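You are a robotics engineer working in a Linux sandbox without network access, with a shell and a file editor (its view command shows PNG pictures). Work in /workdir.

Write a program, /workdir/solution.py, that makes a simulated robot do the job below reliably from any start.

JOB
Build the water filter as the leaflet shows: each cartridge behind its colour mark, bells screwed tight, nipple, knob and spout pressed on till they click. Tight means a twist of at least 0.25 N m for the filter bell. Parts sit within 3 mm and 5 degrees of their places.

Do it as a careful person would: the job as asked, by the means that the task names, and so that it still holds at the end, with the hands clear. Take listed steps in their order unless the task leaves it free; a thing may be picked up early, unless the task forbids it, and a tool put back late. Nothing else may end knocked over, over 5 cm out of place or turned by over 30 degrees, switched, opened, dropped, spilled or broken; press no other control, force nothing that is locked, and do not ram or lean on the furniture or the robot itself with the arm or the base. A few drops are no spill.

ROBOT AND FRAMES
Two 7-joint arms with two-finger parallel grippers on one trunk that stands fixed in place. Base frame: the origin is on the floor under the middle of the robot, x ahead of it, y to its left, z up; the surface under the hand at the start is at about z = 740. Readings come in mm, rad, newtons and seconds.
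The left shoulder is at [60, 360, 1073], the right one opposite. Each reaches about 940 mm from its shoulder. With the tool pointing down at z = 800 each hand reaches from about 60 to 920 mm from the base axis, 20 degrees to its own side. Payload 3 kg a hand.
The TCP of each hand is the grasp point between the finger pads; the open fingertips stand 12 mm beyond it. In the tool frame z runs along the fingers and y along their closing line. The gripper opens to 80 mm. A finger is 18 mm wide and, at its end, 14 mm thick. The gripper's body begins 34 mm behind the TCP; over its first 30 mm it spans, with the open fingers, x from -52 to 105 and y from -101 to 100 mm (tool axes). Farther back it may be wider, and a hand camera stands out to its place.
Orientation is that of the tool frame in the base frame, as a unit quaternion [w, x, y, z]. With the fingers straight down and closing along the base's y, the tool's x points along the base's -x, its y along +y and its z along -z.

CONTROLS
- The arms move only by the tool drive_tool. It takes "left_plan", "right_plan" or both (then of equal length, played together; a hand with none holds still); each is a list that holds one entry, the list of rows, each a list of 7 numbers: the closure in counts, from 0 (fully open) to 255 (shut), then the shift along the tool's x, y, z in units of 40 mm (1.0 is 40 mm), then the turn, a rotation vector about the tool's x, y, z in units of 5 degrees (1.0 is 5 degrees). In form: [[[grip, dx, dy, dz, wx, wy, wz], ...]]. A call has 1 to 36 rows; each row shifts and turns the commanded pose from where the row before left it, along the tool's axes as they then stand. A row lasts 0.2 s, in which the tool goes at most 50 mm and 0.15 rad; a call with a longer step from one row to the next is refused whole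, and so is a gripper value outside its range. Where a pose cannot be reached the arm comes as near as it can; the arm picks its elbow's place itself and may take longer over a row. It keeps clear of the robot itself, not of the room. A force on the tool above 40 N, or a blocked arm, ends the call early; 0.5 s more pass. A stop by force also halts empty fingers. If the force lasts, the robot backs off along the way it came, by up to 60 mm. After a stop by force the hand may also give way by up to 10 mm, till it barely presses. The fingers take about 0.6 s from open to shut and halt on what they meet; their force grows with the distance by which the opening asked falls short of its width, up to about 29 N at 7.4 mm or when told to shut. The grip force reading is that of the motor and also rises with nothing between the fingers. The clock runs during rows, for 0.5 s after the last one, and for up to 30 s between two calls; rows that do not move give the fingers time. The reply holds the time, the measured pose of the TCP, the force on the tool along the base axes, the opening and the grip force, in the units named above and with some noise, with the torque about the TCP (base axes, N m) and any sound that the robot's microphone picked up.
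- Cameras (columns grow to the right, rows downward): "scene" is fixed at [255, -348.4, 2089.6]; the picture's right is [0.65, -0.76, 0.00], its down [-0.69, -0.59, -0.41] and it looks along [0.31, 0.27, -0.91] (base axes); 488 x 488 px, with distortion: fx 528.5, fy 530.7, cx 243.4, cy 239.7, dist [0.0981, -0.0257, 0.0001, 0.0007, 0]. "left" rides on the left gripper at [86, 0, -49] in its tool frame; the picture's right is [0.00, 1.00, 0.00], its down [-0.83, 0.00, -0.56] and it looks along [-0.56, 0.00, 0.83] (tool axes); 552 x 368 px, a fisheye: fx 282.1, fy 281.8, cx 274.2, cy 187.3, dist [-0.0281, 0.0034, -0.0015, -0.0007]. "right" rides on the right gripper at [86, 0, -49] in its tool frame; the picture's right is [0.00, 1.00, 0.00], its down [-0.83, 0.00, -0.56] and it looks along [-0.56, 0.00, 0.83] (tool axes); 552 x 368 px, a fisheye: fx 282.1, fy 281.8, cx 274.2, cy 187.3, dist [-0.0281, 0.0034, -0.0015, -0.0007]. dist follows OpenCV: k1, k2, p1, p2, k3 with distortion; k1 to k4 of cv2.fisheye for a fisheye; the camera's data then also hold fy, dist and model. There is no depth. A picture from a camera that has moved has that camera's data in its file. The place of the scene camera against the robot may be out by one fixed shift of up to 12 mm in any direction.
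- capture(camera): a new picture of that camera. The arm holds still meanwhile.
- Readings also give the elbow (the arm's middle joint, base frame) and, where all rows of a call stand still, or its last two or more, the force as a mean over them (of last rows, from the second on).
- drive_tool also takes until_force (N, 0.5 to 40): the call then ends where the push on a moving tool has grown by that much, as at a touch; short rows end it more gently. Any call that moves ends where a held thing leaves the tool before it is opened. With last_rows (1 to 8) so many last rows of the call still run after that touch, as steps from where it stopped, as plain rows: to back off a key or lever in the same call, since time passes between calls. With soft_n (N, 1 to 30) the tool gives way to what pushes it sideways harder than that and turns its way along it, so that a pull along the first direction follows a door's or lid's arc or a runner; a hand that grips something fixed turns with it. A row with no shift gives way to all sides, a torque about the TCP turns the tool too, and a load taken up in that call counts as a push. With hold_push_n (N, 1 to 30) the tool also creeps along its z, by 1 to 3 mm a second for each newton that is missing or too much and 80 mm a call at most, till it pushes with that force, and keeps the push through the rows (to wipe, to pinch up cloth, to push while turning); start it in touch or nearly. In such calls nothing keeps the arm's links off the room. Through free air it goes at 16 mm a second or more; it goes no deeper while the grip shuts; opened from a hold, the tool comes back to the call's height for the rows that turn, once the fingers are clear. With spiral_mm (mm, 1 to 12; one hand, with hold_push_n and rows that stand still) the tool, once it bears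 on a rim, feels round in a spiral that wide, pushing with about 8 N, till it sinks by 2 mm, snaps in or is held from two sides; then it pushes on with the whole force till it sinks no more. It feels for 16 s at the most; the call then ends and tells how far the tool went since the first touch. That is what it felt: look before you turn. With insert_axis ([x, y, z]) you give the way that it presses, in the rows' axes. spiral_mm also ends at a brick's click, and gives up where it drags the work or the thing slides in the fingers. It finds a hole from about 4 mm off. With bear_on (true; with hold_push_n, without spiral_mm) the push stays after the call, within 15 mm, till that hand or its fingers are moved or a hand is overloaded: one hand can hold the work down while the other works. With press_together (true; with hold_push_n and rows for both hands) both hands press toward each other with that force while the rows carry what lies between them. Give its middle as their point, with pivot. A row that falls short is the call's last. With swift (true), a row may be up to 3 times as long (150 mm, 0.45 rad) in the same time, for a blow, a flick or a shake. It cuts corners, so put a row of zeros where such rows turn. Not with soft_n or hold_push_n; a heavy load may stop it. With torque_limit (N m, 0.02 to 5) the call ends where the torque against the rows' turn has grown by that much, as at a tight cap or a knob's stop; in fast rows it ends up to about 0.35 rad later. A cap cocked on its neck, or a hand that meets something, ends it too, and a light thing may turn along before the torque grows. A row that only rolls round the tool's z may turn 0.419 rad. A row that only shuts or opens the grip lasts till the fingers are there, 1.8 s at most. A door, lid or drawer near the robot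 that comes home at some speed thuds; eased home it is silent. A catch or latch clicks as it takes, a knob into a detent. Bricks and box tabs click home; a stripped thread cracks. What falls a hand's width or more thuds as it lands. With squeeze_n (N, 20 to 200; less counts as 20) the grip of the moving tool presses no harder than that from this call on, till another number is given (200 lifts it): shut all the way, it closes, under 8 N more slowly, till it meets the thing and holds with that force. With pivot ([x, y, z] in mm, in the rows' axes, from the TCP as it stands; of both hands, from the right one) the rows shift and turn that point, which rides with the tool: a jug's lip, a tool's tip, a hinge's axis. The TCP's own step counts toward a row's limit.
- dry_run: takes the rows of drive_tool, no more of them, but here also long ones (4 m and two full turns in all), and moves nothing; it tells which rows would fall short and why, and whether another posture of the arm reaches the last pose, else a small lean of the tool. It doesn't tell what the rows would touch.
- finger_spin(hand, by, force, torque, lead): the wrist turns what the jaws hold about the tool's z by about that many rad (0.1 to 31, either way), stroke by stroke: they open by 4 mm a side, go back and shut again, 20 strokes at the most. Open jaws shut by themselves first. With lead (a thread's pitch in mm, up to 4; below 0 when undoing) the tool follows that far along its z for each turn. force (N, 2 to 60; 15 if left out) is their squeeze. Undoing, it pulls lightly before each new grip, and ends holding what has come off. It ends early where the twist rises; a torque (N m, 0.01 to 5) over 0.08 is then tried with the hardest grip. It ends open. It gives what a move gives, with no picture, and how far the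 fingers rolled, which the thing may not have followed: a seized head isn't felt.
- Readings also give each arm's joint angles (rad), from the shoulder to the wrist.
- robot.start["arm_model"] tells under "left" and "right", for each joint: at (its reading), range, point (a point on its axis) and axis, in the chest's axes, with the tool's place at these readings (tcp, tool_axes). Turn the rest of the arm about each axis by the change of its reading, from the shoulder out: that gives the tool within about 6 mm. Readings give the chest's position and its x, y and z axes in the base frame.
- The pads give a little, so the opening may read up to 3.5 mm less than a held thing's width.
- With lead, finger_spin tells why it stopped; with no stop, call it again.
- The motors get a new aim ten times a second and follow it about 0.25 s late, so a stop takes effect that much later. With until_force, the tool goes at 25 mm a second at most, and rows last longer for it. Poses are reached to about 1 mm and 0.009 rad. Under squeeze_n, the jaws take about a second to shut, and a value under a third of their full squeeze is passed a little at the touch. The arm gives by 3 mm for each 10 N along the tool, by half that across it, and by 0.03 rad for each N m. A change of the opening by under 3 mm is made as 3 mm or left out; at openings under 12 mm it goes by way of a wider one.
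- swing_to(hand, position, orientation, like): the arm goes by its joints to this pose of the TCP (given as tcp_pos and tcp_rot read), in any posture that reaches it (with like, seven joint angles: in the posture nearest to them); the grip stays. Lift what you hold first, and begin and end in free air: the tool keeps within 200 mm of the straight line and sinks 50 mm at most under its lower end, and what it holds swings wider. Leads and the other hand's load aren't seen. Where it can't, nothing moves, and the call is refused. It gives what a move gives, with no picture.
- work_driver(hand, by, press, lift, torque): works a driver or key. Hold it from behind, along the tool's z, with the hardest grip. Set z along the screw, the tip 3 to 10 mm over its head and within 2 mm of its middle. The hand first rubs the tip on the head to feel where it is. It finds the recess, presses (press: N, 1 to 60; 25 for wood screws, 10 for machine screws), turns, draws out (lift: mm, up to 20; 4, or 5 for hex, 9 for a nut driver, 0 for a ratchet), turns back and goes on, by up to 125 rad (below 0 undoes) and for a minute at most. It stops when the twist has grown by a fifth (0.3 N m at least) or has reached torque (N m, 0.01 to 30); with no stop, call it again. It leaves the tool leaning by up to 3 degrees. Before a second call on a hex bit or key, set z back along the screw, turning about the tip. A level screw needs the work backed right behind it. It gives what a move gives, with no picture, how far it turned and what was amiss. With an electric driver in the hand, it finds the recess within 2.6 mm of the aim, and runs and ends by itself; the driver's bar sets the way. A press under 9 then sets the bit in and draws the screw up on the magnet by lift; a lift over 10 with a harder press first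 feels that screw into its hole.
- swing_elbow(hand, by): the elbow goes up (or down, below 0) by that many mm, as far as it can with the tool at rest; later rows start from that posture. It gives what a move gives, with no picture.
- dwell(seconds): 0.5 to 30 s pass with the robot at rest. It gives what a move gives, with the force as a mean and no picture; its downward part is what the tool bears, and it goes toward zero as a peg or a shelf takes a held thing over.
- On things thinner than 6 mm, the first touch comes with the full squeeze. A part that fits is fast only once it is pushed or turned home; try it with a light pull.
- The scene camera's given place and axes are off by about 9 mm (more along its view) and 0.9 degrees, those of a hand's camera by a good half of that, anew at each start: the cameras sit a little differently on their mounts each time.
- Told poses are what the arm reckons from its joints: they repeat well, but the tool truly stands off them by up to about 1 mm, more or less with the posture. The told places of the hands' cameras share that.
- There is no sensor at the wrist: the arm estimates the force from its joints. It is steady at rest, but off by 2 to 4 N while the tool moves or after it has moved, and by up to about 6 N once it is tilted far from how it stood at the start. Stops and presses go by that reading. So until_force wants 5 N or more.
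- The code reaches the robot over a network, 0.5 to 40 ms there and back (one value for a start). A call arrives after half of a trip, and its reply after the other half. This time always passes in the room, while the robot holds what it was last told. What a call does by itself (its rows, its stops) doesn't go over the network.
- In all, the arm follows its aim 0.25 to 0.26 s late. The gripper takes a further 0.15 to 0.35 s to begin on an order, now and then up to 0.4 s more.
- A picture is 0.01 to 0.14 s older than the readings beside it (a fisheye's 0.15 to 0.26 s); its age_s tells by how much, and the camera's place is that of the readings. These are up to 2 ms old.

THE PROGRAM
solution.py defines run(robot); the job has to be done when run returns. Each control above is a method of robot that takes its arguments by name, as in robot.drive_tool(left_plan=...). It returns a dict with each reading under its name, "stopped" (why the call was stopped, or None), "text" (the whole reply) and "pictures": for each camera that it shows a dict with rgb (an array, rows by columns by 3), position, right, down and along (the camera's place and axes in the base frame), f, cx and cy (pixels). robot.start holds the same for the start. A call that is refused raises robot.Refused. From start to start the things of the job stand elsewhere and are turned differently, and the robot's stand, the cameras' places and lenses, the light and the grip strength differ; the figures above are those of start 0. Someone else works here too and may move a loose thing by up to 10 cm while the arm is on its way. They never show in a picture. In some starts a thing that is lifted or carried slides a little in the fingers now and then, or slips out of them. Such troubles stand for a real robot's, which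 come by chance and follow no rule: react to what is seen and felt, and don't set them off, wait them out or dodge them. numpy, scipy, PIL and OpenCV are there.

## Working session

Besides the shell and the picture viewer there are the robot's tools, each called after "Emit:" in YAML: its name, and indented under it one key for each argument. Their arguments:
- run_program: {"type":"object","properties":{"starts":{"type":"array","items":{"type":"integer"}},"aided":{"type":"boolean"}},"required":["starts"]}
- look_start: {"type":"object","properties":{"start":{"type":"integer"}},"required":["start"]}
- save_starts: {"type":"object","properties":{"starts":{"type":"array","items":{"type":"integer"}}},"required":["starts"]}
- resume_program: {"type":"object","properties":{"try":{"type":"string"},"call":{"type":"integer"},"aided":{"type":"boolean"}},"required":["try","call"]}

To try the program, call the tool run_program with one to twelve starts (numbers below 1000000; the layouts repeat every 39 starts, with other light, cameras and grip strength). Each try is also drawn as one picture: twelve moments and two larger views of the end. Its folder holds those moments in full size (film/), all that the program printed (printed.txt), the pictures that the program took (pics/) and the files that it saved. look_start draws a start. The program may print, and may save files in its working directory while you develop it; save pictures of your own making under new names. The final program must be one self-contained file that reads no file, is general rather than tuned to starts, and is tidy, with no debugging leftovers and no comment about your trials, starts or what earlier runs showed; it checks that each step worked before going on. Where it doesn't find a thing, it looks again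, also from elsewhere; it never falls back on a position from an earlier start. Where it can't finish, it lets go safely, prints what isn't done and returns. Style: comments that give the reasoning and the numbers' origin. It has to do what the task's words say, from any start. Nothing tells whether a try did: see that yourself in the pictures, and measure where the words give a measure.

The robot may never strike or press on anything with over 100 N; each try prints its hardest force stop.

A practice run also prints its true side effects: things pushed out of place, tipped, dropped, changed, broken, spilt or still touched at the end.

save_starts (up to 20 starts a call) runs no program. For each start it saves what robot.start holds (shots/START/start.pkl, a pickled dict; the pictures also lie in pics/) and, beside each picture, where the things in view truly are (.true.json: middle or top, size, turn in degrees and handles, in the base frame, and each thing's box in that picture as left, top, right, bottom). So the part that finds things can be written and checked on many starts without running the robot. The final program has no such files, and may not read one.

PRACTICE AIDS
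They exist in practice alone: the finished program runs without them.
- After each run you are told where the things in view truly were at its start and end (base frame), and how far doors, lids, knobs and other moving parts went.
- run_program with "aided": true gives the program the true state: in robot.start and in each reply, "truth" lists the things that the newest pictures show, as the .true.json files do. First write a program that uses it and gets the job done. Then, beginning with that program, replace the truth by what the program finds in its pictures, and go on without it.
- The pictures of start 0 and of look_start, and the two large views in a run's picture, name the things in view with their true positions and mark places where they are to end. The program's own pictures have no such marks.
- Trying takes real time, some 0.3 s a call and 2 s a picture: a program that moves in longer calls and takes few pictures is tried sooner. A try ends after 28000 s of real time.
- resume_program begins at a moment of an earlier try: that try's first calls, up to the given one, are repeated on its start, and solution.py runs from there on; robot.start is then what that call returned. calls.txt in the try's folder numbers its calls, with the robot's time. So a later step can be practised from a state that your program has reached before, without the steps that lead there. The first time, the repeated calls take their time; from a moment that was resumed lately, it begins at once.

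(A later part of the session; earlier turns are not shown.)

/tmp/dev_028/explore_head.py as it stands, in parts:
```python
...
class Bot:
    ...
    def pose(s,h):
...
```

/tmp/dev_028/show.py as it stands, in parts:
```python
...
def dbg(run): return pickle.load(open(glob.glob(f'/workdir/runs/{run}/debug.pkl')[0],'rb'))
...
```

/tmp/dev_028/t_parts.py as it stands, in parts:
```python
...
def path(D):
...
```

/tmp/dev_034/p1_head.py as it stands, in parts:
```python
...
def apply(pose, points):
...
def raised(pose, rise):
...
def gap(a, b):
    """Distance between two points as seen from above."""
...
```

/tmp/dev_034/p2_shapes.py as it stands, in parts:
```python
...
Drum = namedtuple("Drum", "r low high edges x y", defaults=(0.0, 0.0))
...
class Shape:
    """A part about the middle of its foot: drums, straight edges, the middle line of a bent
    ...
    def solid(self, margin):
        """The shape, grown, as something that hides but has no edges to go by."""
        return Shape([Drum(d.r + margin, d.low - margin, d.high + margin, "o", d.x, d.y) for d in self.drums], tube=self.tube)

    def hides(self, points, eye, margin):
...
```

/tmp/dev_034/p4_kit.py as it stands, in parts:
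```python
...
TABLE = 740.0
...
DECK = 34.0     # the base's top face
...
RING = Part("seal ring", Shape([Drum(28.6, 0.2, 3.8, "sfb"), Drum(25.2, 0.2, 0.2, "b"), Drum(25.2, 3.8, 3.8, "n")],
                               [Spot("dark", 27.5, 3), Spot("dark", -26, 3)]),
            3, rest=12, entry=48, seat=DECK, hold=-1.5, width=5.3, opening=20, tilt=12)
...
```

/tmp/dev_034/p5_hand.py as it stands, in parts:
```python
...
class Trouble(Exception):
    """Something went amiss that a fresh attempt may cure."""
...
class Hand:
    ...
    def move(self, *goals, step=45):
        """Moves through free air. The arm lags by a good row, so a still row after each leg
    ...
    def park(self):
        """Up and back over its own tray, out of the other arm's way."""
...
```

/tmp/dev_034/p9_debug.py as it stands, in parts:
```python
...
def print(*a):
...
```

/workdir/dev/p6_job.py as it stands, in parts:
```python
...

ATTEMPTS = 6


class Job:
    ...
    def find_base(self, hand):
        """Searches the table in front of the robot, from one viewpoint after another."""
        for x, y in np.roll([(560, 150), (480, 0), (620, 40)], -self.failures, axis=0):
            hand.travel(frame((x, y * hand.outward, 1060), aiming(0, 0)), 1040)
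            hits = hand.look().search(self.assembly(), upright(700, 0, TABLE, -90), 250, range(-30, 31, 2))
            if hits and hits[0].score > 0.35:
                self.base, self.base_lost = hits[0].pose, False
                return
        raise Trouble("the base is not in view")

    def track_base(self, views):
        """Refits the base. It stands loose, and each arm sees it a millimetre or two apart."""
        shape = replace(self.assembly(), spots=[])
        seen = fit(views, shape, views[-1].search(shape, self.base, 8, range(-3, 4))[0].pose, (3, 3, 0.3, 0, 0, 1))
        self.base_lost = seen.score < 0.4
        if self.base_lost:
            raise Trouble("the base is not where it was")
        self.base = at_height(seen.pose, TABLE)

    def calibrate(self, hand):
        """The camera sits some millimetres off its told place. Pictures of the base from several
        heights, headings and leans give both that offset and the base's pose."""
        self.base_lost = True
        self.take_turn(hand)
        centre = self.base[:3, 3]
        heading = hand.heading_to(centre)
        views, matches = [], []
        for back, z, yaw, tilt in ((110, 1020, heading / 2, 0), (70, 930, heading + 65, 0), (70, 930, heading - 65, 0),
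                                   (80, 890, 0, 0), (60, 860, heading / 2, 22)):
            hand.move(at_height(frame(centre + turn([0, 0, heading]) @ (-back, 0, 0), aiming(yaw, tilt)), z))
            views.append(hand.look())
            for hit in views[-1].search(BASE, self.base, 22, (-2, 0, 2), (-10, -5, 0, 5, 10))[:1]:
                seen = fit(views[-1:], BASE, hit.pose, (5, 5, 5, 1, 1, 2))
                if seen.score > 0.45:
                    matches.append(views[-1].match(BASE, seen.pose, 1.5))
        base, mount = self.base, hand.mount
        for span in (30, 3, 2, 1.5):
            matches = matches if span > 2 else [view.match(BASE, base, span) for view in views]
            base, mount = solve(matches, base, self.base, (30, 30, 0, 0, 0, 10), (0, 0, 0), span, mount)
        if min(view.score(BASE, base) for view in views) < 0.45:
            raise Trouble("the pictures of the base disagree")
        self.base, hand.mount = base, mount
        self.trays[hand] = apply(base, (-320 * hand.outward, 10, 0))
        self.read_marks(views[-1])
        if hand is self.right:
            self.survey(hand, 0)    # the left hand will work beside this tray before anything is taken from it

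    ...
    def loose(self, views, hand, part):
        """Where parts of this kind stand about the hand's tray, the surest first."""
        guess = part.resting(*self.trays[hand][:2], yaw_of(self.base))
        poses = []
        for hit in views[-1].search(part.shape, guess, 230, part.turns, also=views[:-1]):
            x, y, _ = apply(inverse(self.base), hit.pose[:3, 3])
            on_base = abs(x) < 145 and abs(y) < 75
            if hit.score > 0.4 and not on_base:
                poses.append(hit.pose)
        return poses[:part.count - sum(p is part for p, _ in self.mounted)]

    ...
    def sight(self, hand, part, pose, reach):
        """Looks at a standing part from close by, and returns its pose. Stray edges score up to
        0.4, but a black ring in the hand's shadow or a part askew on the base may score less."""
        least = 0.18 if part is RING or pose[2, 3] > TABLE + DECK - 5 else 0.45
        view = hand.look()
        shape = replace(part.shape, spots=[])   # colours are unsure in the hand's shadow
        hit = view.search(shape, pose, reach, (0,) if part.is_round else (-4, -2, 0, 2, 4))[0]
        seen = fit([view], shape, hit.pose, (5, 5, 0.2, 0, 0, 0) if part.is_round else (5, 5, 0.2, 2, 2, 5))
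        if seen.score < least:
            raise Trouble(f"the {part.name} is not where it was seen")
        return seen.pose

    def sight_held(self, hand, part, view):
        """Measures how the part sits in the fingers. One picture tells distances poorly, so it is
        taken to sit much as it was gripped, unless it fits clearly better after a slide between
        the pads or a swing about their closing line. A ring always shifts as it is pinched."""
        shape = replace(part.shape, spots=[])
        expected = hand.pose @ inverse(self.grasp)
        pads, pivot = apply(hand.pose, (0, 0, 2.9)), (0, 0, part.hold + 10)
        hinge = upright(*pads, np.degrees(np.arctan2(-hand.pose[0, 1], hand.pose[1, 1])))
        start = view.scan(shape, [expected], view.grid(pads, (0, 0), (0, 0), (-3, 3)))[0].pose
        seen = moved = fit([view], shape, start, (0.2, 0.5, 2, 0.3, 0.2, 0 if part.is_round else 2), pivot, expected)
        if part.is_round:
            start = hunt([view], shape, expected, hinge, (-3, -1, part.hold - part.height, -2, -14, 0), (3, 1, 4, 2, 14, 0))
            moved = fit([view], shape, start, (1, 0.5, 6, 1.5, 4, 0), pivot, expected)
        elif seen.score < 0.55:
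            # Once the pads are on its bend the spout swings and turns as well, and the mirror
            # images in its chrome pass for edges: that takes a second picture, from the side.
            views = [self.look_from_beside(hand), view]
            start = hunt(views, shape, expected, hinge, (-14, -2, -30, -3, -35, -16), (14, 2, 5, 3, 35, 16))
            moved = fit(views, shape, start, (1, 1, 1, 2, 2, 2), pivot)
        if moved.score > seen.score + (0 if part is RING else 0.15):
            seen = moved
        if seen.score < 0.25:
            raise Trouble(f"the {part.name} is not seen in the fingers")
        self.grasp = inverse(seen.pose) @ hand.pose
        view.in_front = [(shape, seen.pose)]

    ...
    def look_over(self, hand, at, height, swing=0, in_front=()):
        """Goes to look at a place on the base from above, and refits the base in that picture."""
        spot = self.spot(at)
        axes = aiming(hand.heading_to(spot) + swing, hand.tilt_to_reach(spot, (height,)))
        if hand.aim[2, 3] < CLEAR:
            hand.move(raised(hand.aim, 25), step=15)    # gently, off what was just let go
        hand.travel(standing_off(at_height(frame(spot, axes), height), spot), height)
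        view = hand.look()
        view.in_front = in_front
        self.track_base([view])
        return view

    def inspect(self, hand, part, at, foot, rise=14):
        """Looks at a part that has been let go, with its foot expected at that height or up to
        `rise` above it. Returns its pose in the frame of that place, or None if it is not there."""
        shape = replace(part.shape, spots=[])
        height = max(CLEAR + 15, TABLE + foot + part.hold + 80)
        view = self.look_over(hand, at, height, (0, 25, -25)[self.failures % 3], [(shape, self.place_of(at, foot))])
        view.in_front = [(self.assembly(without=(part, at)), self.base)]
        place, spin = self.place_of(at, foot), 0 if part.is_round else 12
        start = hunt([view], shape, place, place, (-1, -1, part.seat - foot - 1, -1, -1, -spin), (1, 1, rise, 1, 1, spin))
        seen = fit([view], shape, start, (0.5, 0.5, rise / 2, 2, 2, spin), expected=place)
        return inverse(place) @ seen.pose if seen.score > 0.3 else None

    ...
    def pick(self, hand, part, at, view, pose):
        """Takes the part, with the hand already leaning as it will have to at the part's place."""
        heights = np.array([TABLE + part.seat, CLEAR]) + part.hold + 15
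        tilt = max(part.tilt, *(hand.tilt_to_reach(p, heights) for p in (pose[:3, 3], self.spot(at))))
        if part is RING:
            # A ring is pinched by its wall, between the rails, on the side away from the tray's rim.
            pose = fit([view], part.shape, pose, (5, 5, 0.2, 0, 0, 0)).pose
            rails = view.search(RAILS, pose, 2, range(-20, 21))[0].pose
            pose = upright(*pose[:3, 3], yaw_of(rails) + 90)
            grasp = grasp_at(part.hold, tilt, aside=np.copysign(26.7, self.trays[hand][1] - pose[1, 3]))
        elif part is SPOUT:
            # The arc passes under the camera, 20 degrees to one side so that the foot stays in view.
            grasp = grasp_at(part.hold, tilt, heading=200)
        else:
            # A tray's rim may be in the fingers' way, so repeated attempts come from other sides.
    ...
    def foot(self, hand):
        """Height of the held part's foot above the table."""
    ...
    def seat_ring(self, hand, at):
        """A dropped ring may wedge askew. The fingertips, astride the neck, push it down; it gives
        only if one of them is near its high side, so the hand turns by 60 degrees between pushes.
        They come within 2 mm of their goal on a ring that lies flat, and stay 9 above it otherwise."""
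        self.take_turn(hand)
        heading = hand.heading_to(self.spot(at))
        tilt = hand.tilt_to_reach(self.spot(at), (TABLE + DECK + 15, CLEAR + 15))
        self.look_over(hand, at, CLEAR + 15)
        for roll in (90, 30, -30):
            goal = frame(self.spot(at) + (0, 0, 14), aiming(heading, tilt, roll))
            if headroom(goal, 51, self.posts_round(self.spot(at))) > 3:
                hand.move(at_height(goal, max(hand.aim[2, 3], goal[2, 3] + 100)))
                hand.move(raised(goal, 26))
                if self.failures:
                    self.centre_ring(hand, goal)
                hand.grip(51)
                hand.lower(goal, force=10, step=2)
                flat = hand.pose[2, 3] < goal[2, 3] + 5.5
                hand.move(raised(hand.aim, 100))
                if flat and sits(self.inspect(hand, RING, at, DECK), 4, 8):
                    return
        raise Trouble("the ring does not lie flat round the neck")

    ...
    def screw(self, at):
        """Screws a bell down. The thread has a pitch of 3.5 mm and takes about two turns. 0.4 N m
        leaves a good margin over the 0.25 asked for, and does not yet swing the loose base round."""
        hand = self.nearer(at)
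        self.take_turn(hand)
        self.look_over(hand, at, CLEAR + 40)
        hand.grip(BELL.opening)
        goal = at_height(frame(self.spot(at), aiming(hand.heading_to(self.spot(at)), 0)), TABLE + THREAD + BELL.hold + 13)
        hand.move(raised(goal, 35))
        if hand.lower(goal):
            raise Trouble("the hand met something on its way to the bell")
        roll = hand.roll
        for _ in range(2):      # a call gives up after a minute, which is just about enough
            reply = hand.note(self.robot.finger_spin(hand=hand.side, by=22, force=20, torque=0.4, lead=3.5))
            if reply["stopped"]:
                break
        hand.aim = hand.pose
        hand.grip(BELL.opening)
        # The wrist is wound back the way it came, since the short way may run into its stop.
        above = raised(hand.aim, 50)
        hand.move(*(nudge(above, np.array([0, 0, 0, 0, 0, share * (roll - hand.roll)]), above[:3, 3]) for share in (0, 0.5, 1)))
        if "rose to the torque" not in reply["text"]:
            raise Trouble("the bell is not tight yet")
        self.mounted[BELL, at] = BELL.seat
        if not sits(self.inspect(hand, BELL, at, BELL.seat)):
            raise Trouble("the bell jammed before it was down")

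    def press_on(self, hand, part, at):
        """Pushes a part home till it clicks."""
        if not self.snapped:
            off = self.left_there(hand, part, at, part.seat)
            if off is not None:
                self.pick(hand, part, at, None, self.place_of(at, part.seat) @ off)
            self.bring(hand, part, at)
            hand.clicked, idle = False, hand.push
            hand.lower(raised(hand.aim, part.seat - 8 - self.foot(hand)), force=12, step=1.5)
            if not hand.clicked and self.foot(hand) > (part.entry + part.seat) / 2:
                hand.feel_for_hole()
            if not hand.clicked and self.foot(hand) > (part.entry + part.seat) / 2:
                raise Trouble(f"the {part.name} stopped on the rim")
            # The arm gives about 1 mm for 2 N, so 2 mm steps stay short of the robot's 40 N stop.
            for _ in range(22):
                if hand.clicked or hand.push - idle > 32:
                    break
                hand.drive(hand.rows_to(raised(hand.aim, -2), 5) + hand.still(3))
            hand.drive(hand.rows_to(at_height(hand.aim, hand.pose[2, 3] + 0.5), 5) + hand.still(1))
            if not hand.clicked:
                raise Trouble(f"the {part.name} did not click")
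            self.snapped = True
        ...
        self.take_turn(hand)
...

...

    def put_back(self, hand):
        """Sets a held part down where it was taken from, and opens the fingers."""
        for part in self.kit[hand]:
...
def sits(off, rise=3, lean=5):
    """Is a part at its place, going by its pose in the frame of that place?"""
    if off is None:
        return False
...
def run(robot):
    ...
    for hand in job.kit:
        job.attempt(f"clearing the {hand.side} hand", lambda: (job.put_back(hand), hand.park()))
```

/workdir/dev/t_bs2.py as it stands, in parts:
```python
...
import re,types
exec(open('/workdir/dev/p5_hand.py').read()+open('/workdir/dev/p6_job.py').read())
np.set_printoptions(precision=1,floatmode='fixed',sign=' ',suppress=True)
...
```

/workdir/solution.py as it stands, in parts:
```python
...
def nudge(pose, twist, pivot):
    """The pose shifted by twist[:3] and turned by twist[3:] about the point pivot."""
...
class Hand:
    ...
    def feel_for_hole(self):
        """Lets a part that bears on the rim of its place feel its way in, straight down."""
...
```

```bash
cd /workdir && python3 - <<'E'
p='dev/p6_job.py'; s=open(p).read()
def rep(old,new):
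    global s
    assert s.count(old)==1,old
    s=s.replace(old,new)
rep('''ATTEMPTS = 6
''','''ATTEMPTS = 6    # for each step

# The least scores that count as seeing a thing. An outline in plain view scores 0.5 to 0.9, stray
# edges up to about 0.4. A thing that is known to be near may be half hidden or in the hand's shadow.
PLAIN, FAR, HALF_HIDDEN, FAINT = 0.45, 0.4, 0.33, 0.2
''')
rep("hits[0].score > 0.35","hits[0].score > HALF_HIDDEN")
rep("self.base_lost = seen.score < 0.4","self.base_lost = seen.score < HALF_HIDDEN")
rep("if seen.score > 0.45:","if seen.score > PLAIN:")
rep("for view in views) < 0.45:","for view in views) < PLAIN:")
rep("hit.score > 0.4 and","hit.score > FAR and")
rep('''        """Looks at a standing part from close by, and returns its pose. Stray edges score up to
        0.4, but a black ring in the hand's shadow or a part askew on the base may score less."""
        least = 0.18 if part is RING or pose[2, 3] > TABLE + DECK - 5 else 0.45
''','''        """Looks at a standing part from close by, and returns its pose. A black ring hardly shows
        in the hand's shadow, and a part that is taken off the base again may stand askew."""
        least = FAINT if part is RING or pose[2, 3] > TABLE + DECK - 5 else PLAIN
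''')
rep('''        if seen.score < 0.25:
            raise Trouble(f"the {part.name} is not seen in the fingers")''','''        if seen.score < FAINT:
            raise Trouble(f"the {part.name} is not seen in the fingers")''')
rep("if seen.score > 0.3 else None","if seen.score > HALF_HIDDEN else None")
rep('''    def put_back(self, hand):
        """Sets a held part down where it was taken from, and opens the fingers."""''','''    def clear(self, hand):
        """Sets a held part down where it was taken from, and takes the hand out of the way."""''')
rep('''                hand.move(raised(hand.aim, 25), step=15)

    def attempt''','''                hand.move(raised(hand.aim, 25), step=15)
        hand.park()

    def attempt''')
rep("lambda: (job.put_back(hand), hand.park()))","lambda: job.clear(hand))")
open(p,'w').write(s)
E
grep -n "score [<>]\|score(.*) [<>]\|views) <" dev/p6_job.py
cat > /tmp/s5.py <<'E'
import sys; sys.path.insert(0,'/workdir/dev')
from show import *
S={}
for run in [g.split('/')[-1] for p in ('02[5-9]','03[0-6]') for g in sorted(glob.glob(f'/workdir/runs/{p}*'))]:
    try: D=dbg(run)
    except Exception: continue
    for f in D['fits']:
        v=D['views'][f['n']]
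        if f['name']=='base' or f.get('expected') is None: continue
        if v['opening']<{'ring':8,'cartridge':40,'bell':62,'nipple':14,'knob':30,'spout':14}[f['name']]: continue
        c=apply(f['pose'],(29,0,0) if f['name']=='spout' else (0,0,0))
        true=any(f['name'] in t['name'] and gap(t['centre'],c)<6 for t in v['truth'])
        S.setdefault((f['name'],true),[]).append((round(f['score'],2),run[1:3]+'/'+run[9:]))
for k in sorted(S): s=sorted(S[k]); print(k,len(s),s[:4] if k[1] else s[::-1][:4])
E
python3 /tmp/s5.py
```

```text
79:            if hits and hits[0].score > HALF_HIDDEN:
88:        self.base_lost = seen.score < HALF_HIDDEN
107:                if seen.score > PLAIN:
113:        if min(view.score(BASE, base) for view in views) < PLAIN:
137:            if hit.score > FAR and not on_base:
170:        if seen.score < least:
187:        elif seen.score < 0.55:
193:        if moved.score > seen.score + (0 if part is RING else 0.15):
195:        if seen.score < FAINT:
232:        return inverse(place) @ seen.pose if seen.score > HALF_HIDDEN else None
('bell', False) 3 [(0.38, '32/1046'), (0.37, '32/1046'), (0.37, '32/1041')]
('bell', True) 296 [(0.77, '36/1065'), (0.78, '36/1072'), (0.79, '27/1029'), (0.79, '27/1038')]
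('cartridge', True) 153 [(0.69, '36/1075'), (0.7, '36/1055'), (0.71, '27/1039'), (0.72, '34/1061')]
('knob', True) 56 [(0.79, '29/1045'), (0.81, '29/1041'), (0.82, '27/1038'), (0.84, '29/1044')]
('nipple', True) 56 [(0.46, '36/1074'), (0.47, '27/1037'), (0.48, '31/1047'), (0.48, '34/1060')]
('ring', True) 165 [(0.6, '29/1052'), (0.66, '29/1052'), (0.66, '29/1052'), (0.68, '29/1052')]
('spout', True) 58 [(0.56, '36/1072'), (0.58, '26/48'), (0.6, '36/1055'), (0.6, '36/1066')]
```

```bash
cd /workdir && sed -i 's/^PLAIN, FAR, HALF_HIDDEN, FAINT = .*/PLAIN, FAR, HALF_HIDDEN, FAINT = 0.45, 0.4, 0.3, 0.2/' dev/p6_job.py && python3 dev/build.py && python3 - <<'E'
import ast,re
s=open('/workdir/solution.py').read(); t=ast.parse(s)
names=set()
for n in ast.walk(t):
    if isinstance(n,(ast.FunctionDef,ast.ClassDef)): names.add(n.name)
    if isinstance(n,ast.Name) and isinstance(n.ctx,ast.Store): names.add(n.id)
    if isinstance(n,ast.Attribute) and isinstance(n.ctx,ast.Store): names.add(n.attr)
    if isinstance(n,ast.arg): names.add(n.arg)
print('once:',[n for n in names if len(re.findall(r'\b'+n+r'\b',s))<2])
print('long:',[(i+1,len(l)) for i,l in enumerate(s.split('\n')) if len(l)>125])
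print(re.findall(r'.*\b(?:open\(|truth|pickle|debug|trial|earlier|runs?\b).*',s))
E
python3 -m pyflakes solution.py 2>&1 | head; grep -n -B3 -A3 '^# -----' solution.py | head -70
```

```text
1123 lines
once: []
long: [(128, 126), (1037, 128)]
['        """For each outline in the stack, how well the picture\'s edges run along it (0 to 1).', '    runs ahead of the measured `pose` while the hand presses on something."""', '        # The wrist is wound back the way it came, since the short way may run into its stop.', 'def run(robot):']
python3.13: No module named pyflakes
14-from scipy.spatial.transform import Rotation
15-
16-
17:# ---------------------------------------------------------------- geometry
18-
19-def frame(origin=(0, 0, 0), axes=np.eye(3)):
20-    pose = np.eye(4)
--
72-    return float(np.hypot(a[0] - b[0], a[1] - b[1]))
73-
74-
75:# ---------------------------------------------------------------- shapes
76-
77-# An upright cylinder of a part. The letters in `edges` tell which of its edges show well:
78-# s its two sides, f the near half of its foot, n and b the near and the back half of its top
--
165-            np.stack([-s, c, 0 * a], 1))
166-
167-
168:# ---------------------------------------------------------------- vision
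169-
170-# Colours go by the ratios of their channels, wide enough for any colour cast, and by their
171-# brightness, where 1 is that of the palest tenth of the picture.
--
390-
391-
392-
393:# ---------------------------------------------------------------- the kit
394-# The sizes are the kit's own, measured off its parts. The base's frame lies on the table under
395-# its middle, x along the row of necks from IN to OUT, y toward its back.
396-
--
471-             1, rest=5, entry=48, seat=36, hold=94.5, width=9.5, opening=36, sag=2.5, turns=range(-30, 31, 3))
472-
473-
474:# ---------------------------------------------------------------- hands
475-
476-class Trouble(Exception):
477-    """Something went amiss that a fresh attempt may cure."""
--
615-        return int((np.hypot(out, up).max(1) > 711).sum())
616-
617-
618:# ---------------------------------------------------------------- the job
619-
620-ATTEMPTS = 6    # for each step
621-
```

```bash
cd /workdir && python3 - <<'E'
def edit(p,pairs):
    s=open(p).read()
    for old,new in pairs:
        assert s.count(old)==1,old
        s=s.replace(old,new)
    open(p,'w').write(s)
s=open('dev/p3_vision.py').read(); open('dev/p3_vision.py','w').write(s.rstrip('\n')+'\n')
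edit('dev/p2_shapes.py',[('''        return Shape([Drum(d.r + margin, d.low - margin, d.high + margin, "o", d.x, d.y) for d in self.drums], tube=self.tube)
''','''        drums = [Drum(d.r + margin, d.low - margin, d.high + margin, "o", d.x, d.y) for d in self.drums]
        return Shape(drums, tube=self.tube)
''')])
edit('dev/p6_job.py',[
('''        above = raised(hand.aim, 50)
        hand.move(*(nudge(above, np.array([0, 0, 0, 0, 0, share * (roll - hand.roll)]), above[:3, 3]) for share in (0, 0.5, 1)))
''','''        above, unwind = raised(hand.aim, 50), np.array([0, 0, 0, 0, 0, roll - hand.roll])
        hand.move(*(nudge(above, share * unwind, above[:3, 3]) for share in (0, 0.5, 1)))
'''),
('''        self.trays[hand] = apply(base, (-320 * hand.outward, 10, 0))
''','''        self.trays[hand] = apply(base, (-320 * hand.outward, 10, 0))    # only the middle of where to search
'''),
('''        """Where parts of this kind stand about the hand's tray, the surest first."""
''','''        """Where parts of this kind stand about the hand's tray, the surest first. The search
        reaches half a tray's width (130 mm) and the 100 mm by which a part may have been moved."""
'''),
('''            on_base = abs(x) < 145 and abs(y) < 75
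''','''            on_base = abs(x) < 145 and abs(y) < 75      # its outline and 10 mm
'''),
('''            # A ring is pinched by its wall, between the rails, on the side away from the tray's rim.
''','''            # A ring is pinched by its wall (26.7 mm off its middle), between the rails, on the side
            # away from the tray's rim.
'''),
('''    """Is a part at its place, going by its pose in the frame of that place?"""
''','''    """Is a part within the 3 mm and 5 degrees asked for, going by its pose in its place's frame?"""
'''),
('''            if not hand.clicked and self.foot(hand) > (part.entry + part.seat) / 2:
                hand.feel_for_hole()
            if not hand.clicked and self.foot(hand) > (part.entry + part.seat) / 2:
''','''            halfway = (part.entry + part.seat) / 2
            if not hand.clicked and self.foot(hand) > halfway:
                hand.feel_for_hole()
            if not hand.clicked and self.foot(hand) > halfway:
'''),
('''                if flat and sits(self.inspect(hand, RING, at, DECK), 4, 8):
''','''                # Whether it is flat has been felt; a picture from above tells that only roughly.
                if flat and sits(self.inspect(hand, RING, at, DECK), rise=4, lean=8):
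'''),
])
E
python3 dev/build.py && sed -n '/^# -* the job/,/^    def assembly/p' solution.py && grep -c . solution.py && rm -rf /tmp/dev_037 && mkdir /tmp/dev_037 && cp dev/p*.py solution.py /tmp/dev_037/ && md5sum solution.py
```

```text
1127 lines
# ---------------------------------------------------------------- the job

ATTEMPTS = 6    # for each step

# The least scores that count as seeing a thing. An outline in plain view scores 0.5 to 0.9, stray
# edges up to about 0.4. A thing that is known to be near may be half hidden or in the hand's shadow.
PLAIN, FAR, HALF_HIDDEN, FAINT = 0.45, 0.4, 0.3, 0.2


class Job:
    def __init__(self, robot):
        self.robot = robot
        self.left, self.right = Hand(robot, "left"), Hand(robot, "right")
        self.kit = {self.left: [RING, *CARTRIDGES.values(), NIPPLE], self.right: [BELL, KNOB, SPOUT]}
        self.base = None        # the base's pose, as last seen
        self.base_lost = False
        self.mounted = {}       # for each (part, place) on the base, the height of the part's foot
        self.trays = {}         # about where each hand's tray has its middle
        self.stock = {}         # (part, pose) of what was last seen in each hand's tray
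        self.marks = []         # the colour in front of each neck
        self.grasp = None       # the tool's pose in the frame of the held part
        self.source = None      # where the held part was taken from
        self.failures = 0       # in the present step
        self.delivered = False  # the present step's part has come as far as its place
        self.snapped = False    # and has clicked home

    def steps(self):
        """The leaflet's steps as (name, action). Each hand serves its farthest neck first, so
        that it never reaches over what it has already put on."""
        left, right = self.left, self.right
        yield "finding the base with the right hand", lambda: self.calibrate(right)
        yield "finding the base with the left hand", lambda: self.calibrate(left)
        for i in (2, 1, 0):
            yield f"seal ring {i + 1}", lambda i=i: self.drop_ring(left, NECKS[i])
        for i in (2, 1, 0):
            yield f"cartridge {i + 1}", lambda i=i: self.set_on(left, CARTRIDGES[self.marks[i]], NECKS[i], DECK)
        for i in (0, 1, 2):
            yield f"setting on bell {i + 1}", lambda i=i: self.set_on(right, BELL, NECKS[i], THREAD)
            yield f"screwing bell {i + 1} tight", lambda i=i: self.screw(NECKS[i])
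        yield "nipple", lambda: self.press_on(left, NIPPLE, INLET)
        yield "knob", lambda: self.press_on(right, KNOB, VALVE)
        yield "spout", lambda: self.press_on(right, SPOUT, OUTLET)

    # ------------------------------------------------------------ seeing the base

    def assembly(self, without=None):
957
08f0556ec9d30beba8f0569f54a09ce3  solution.py
```

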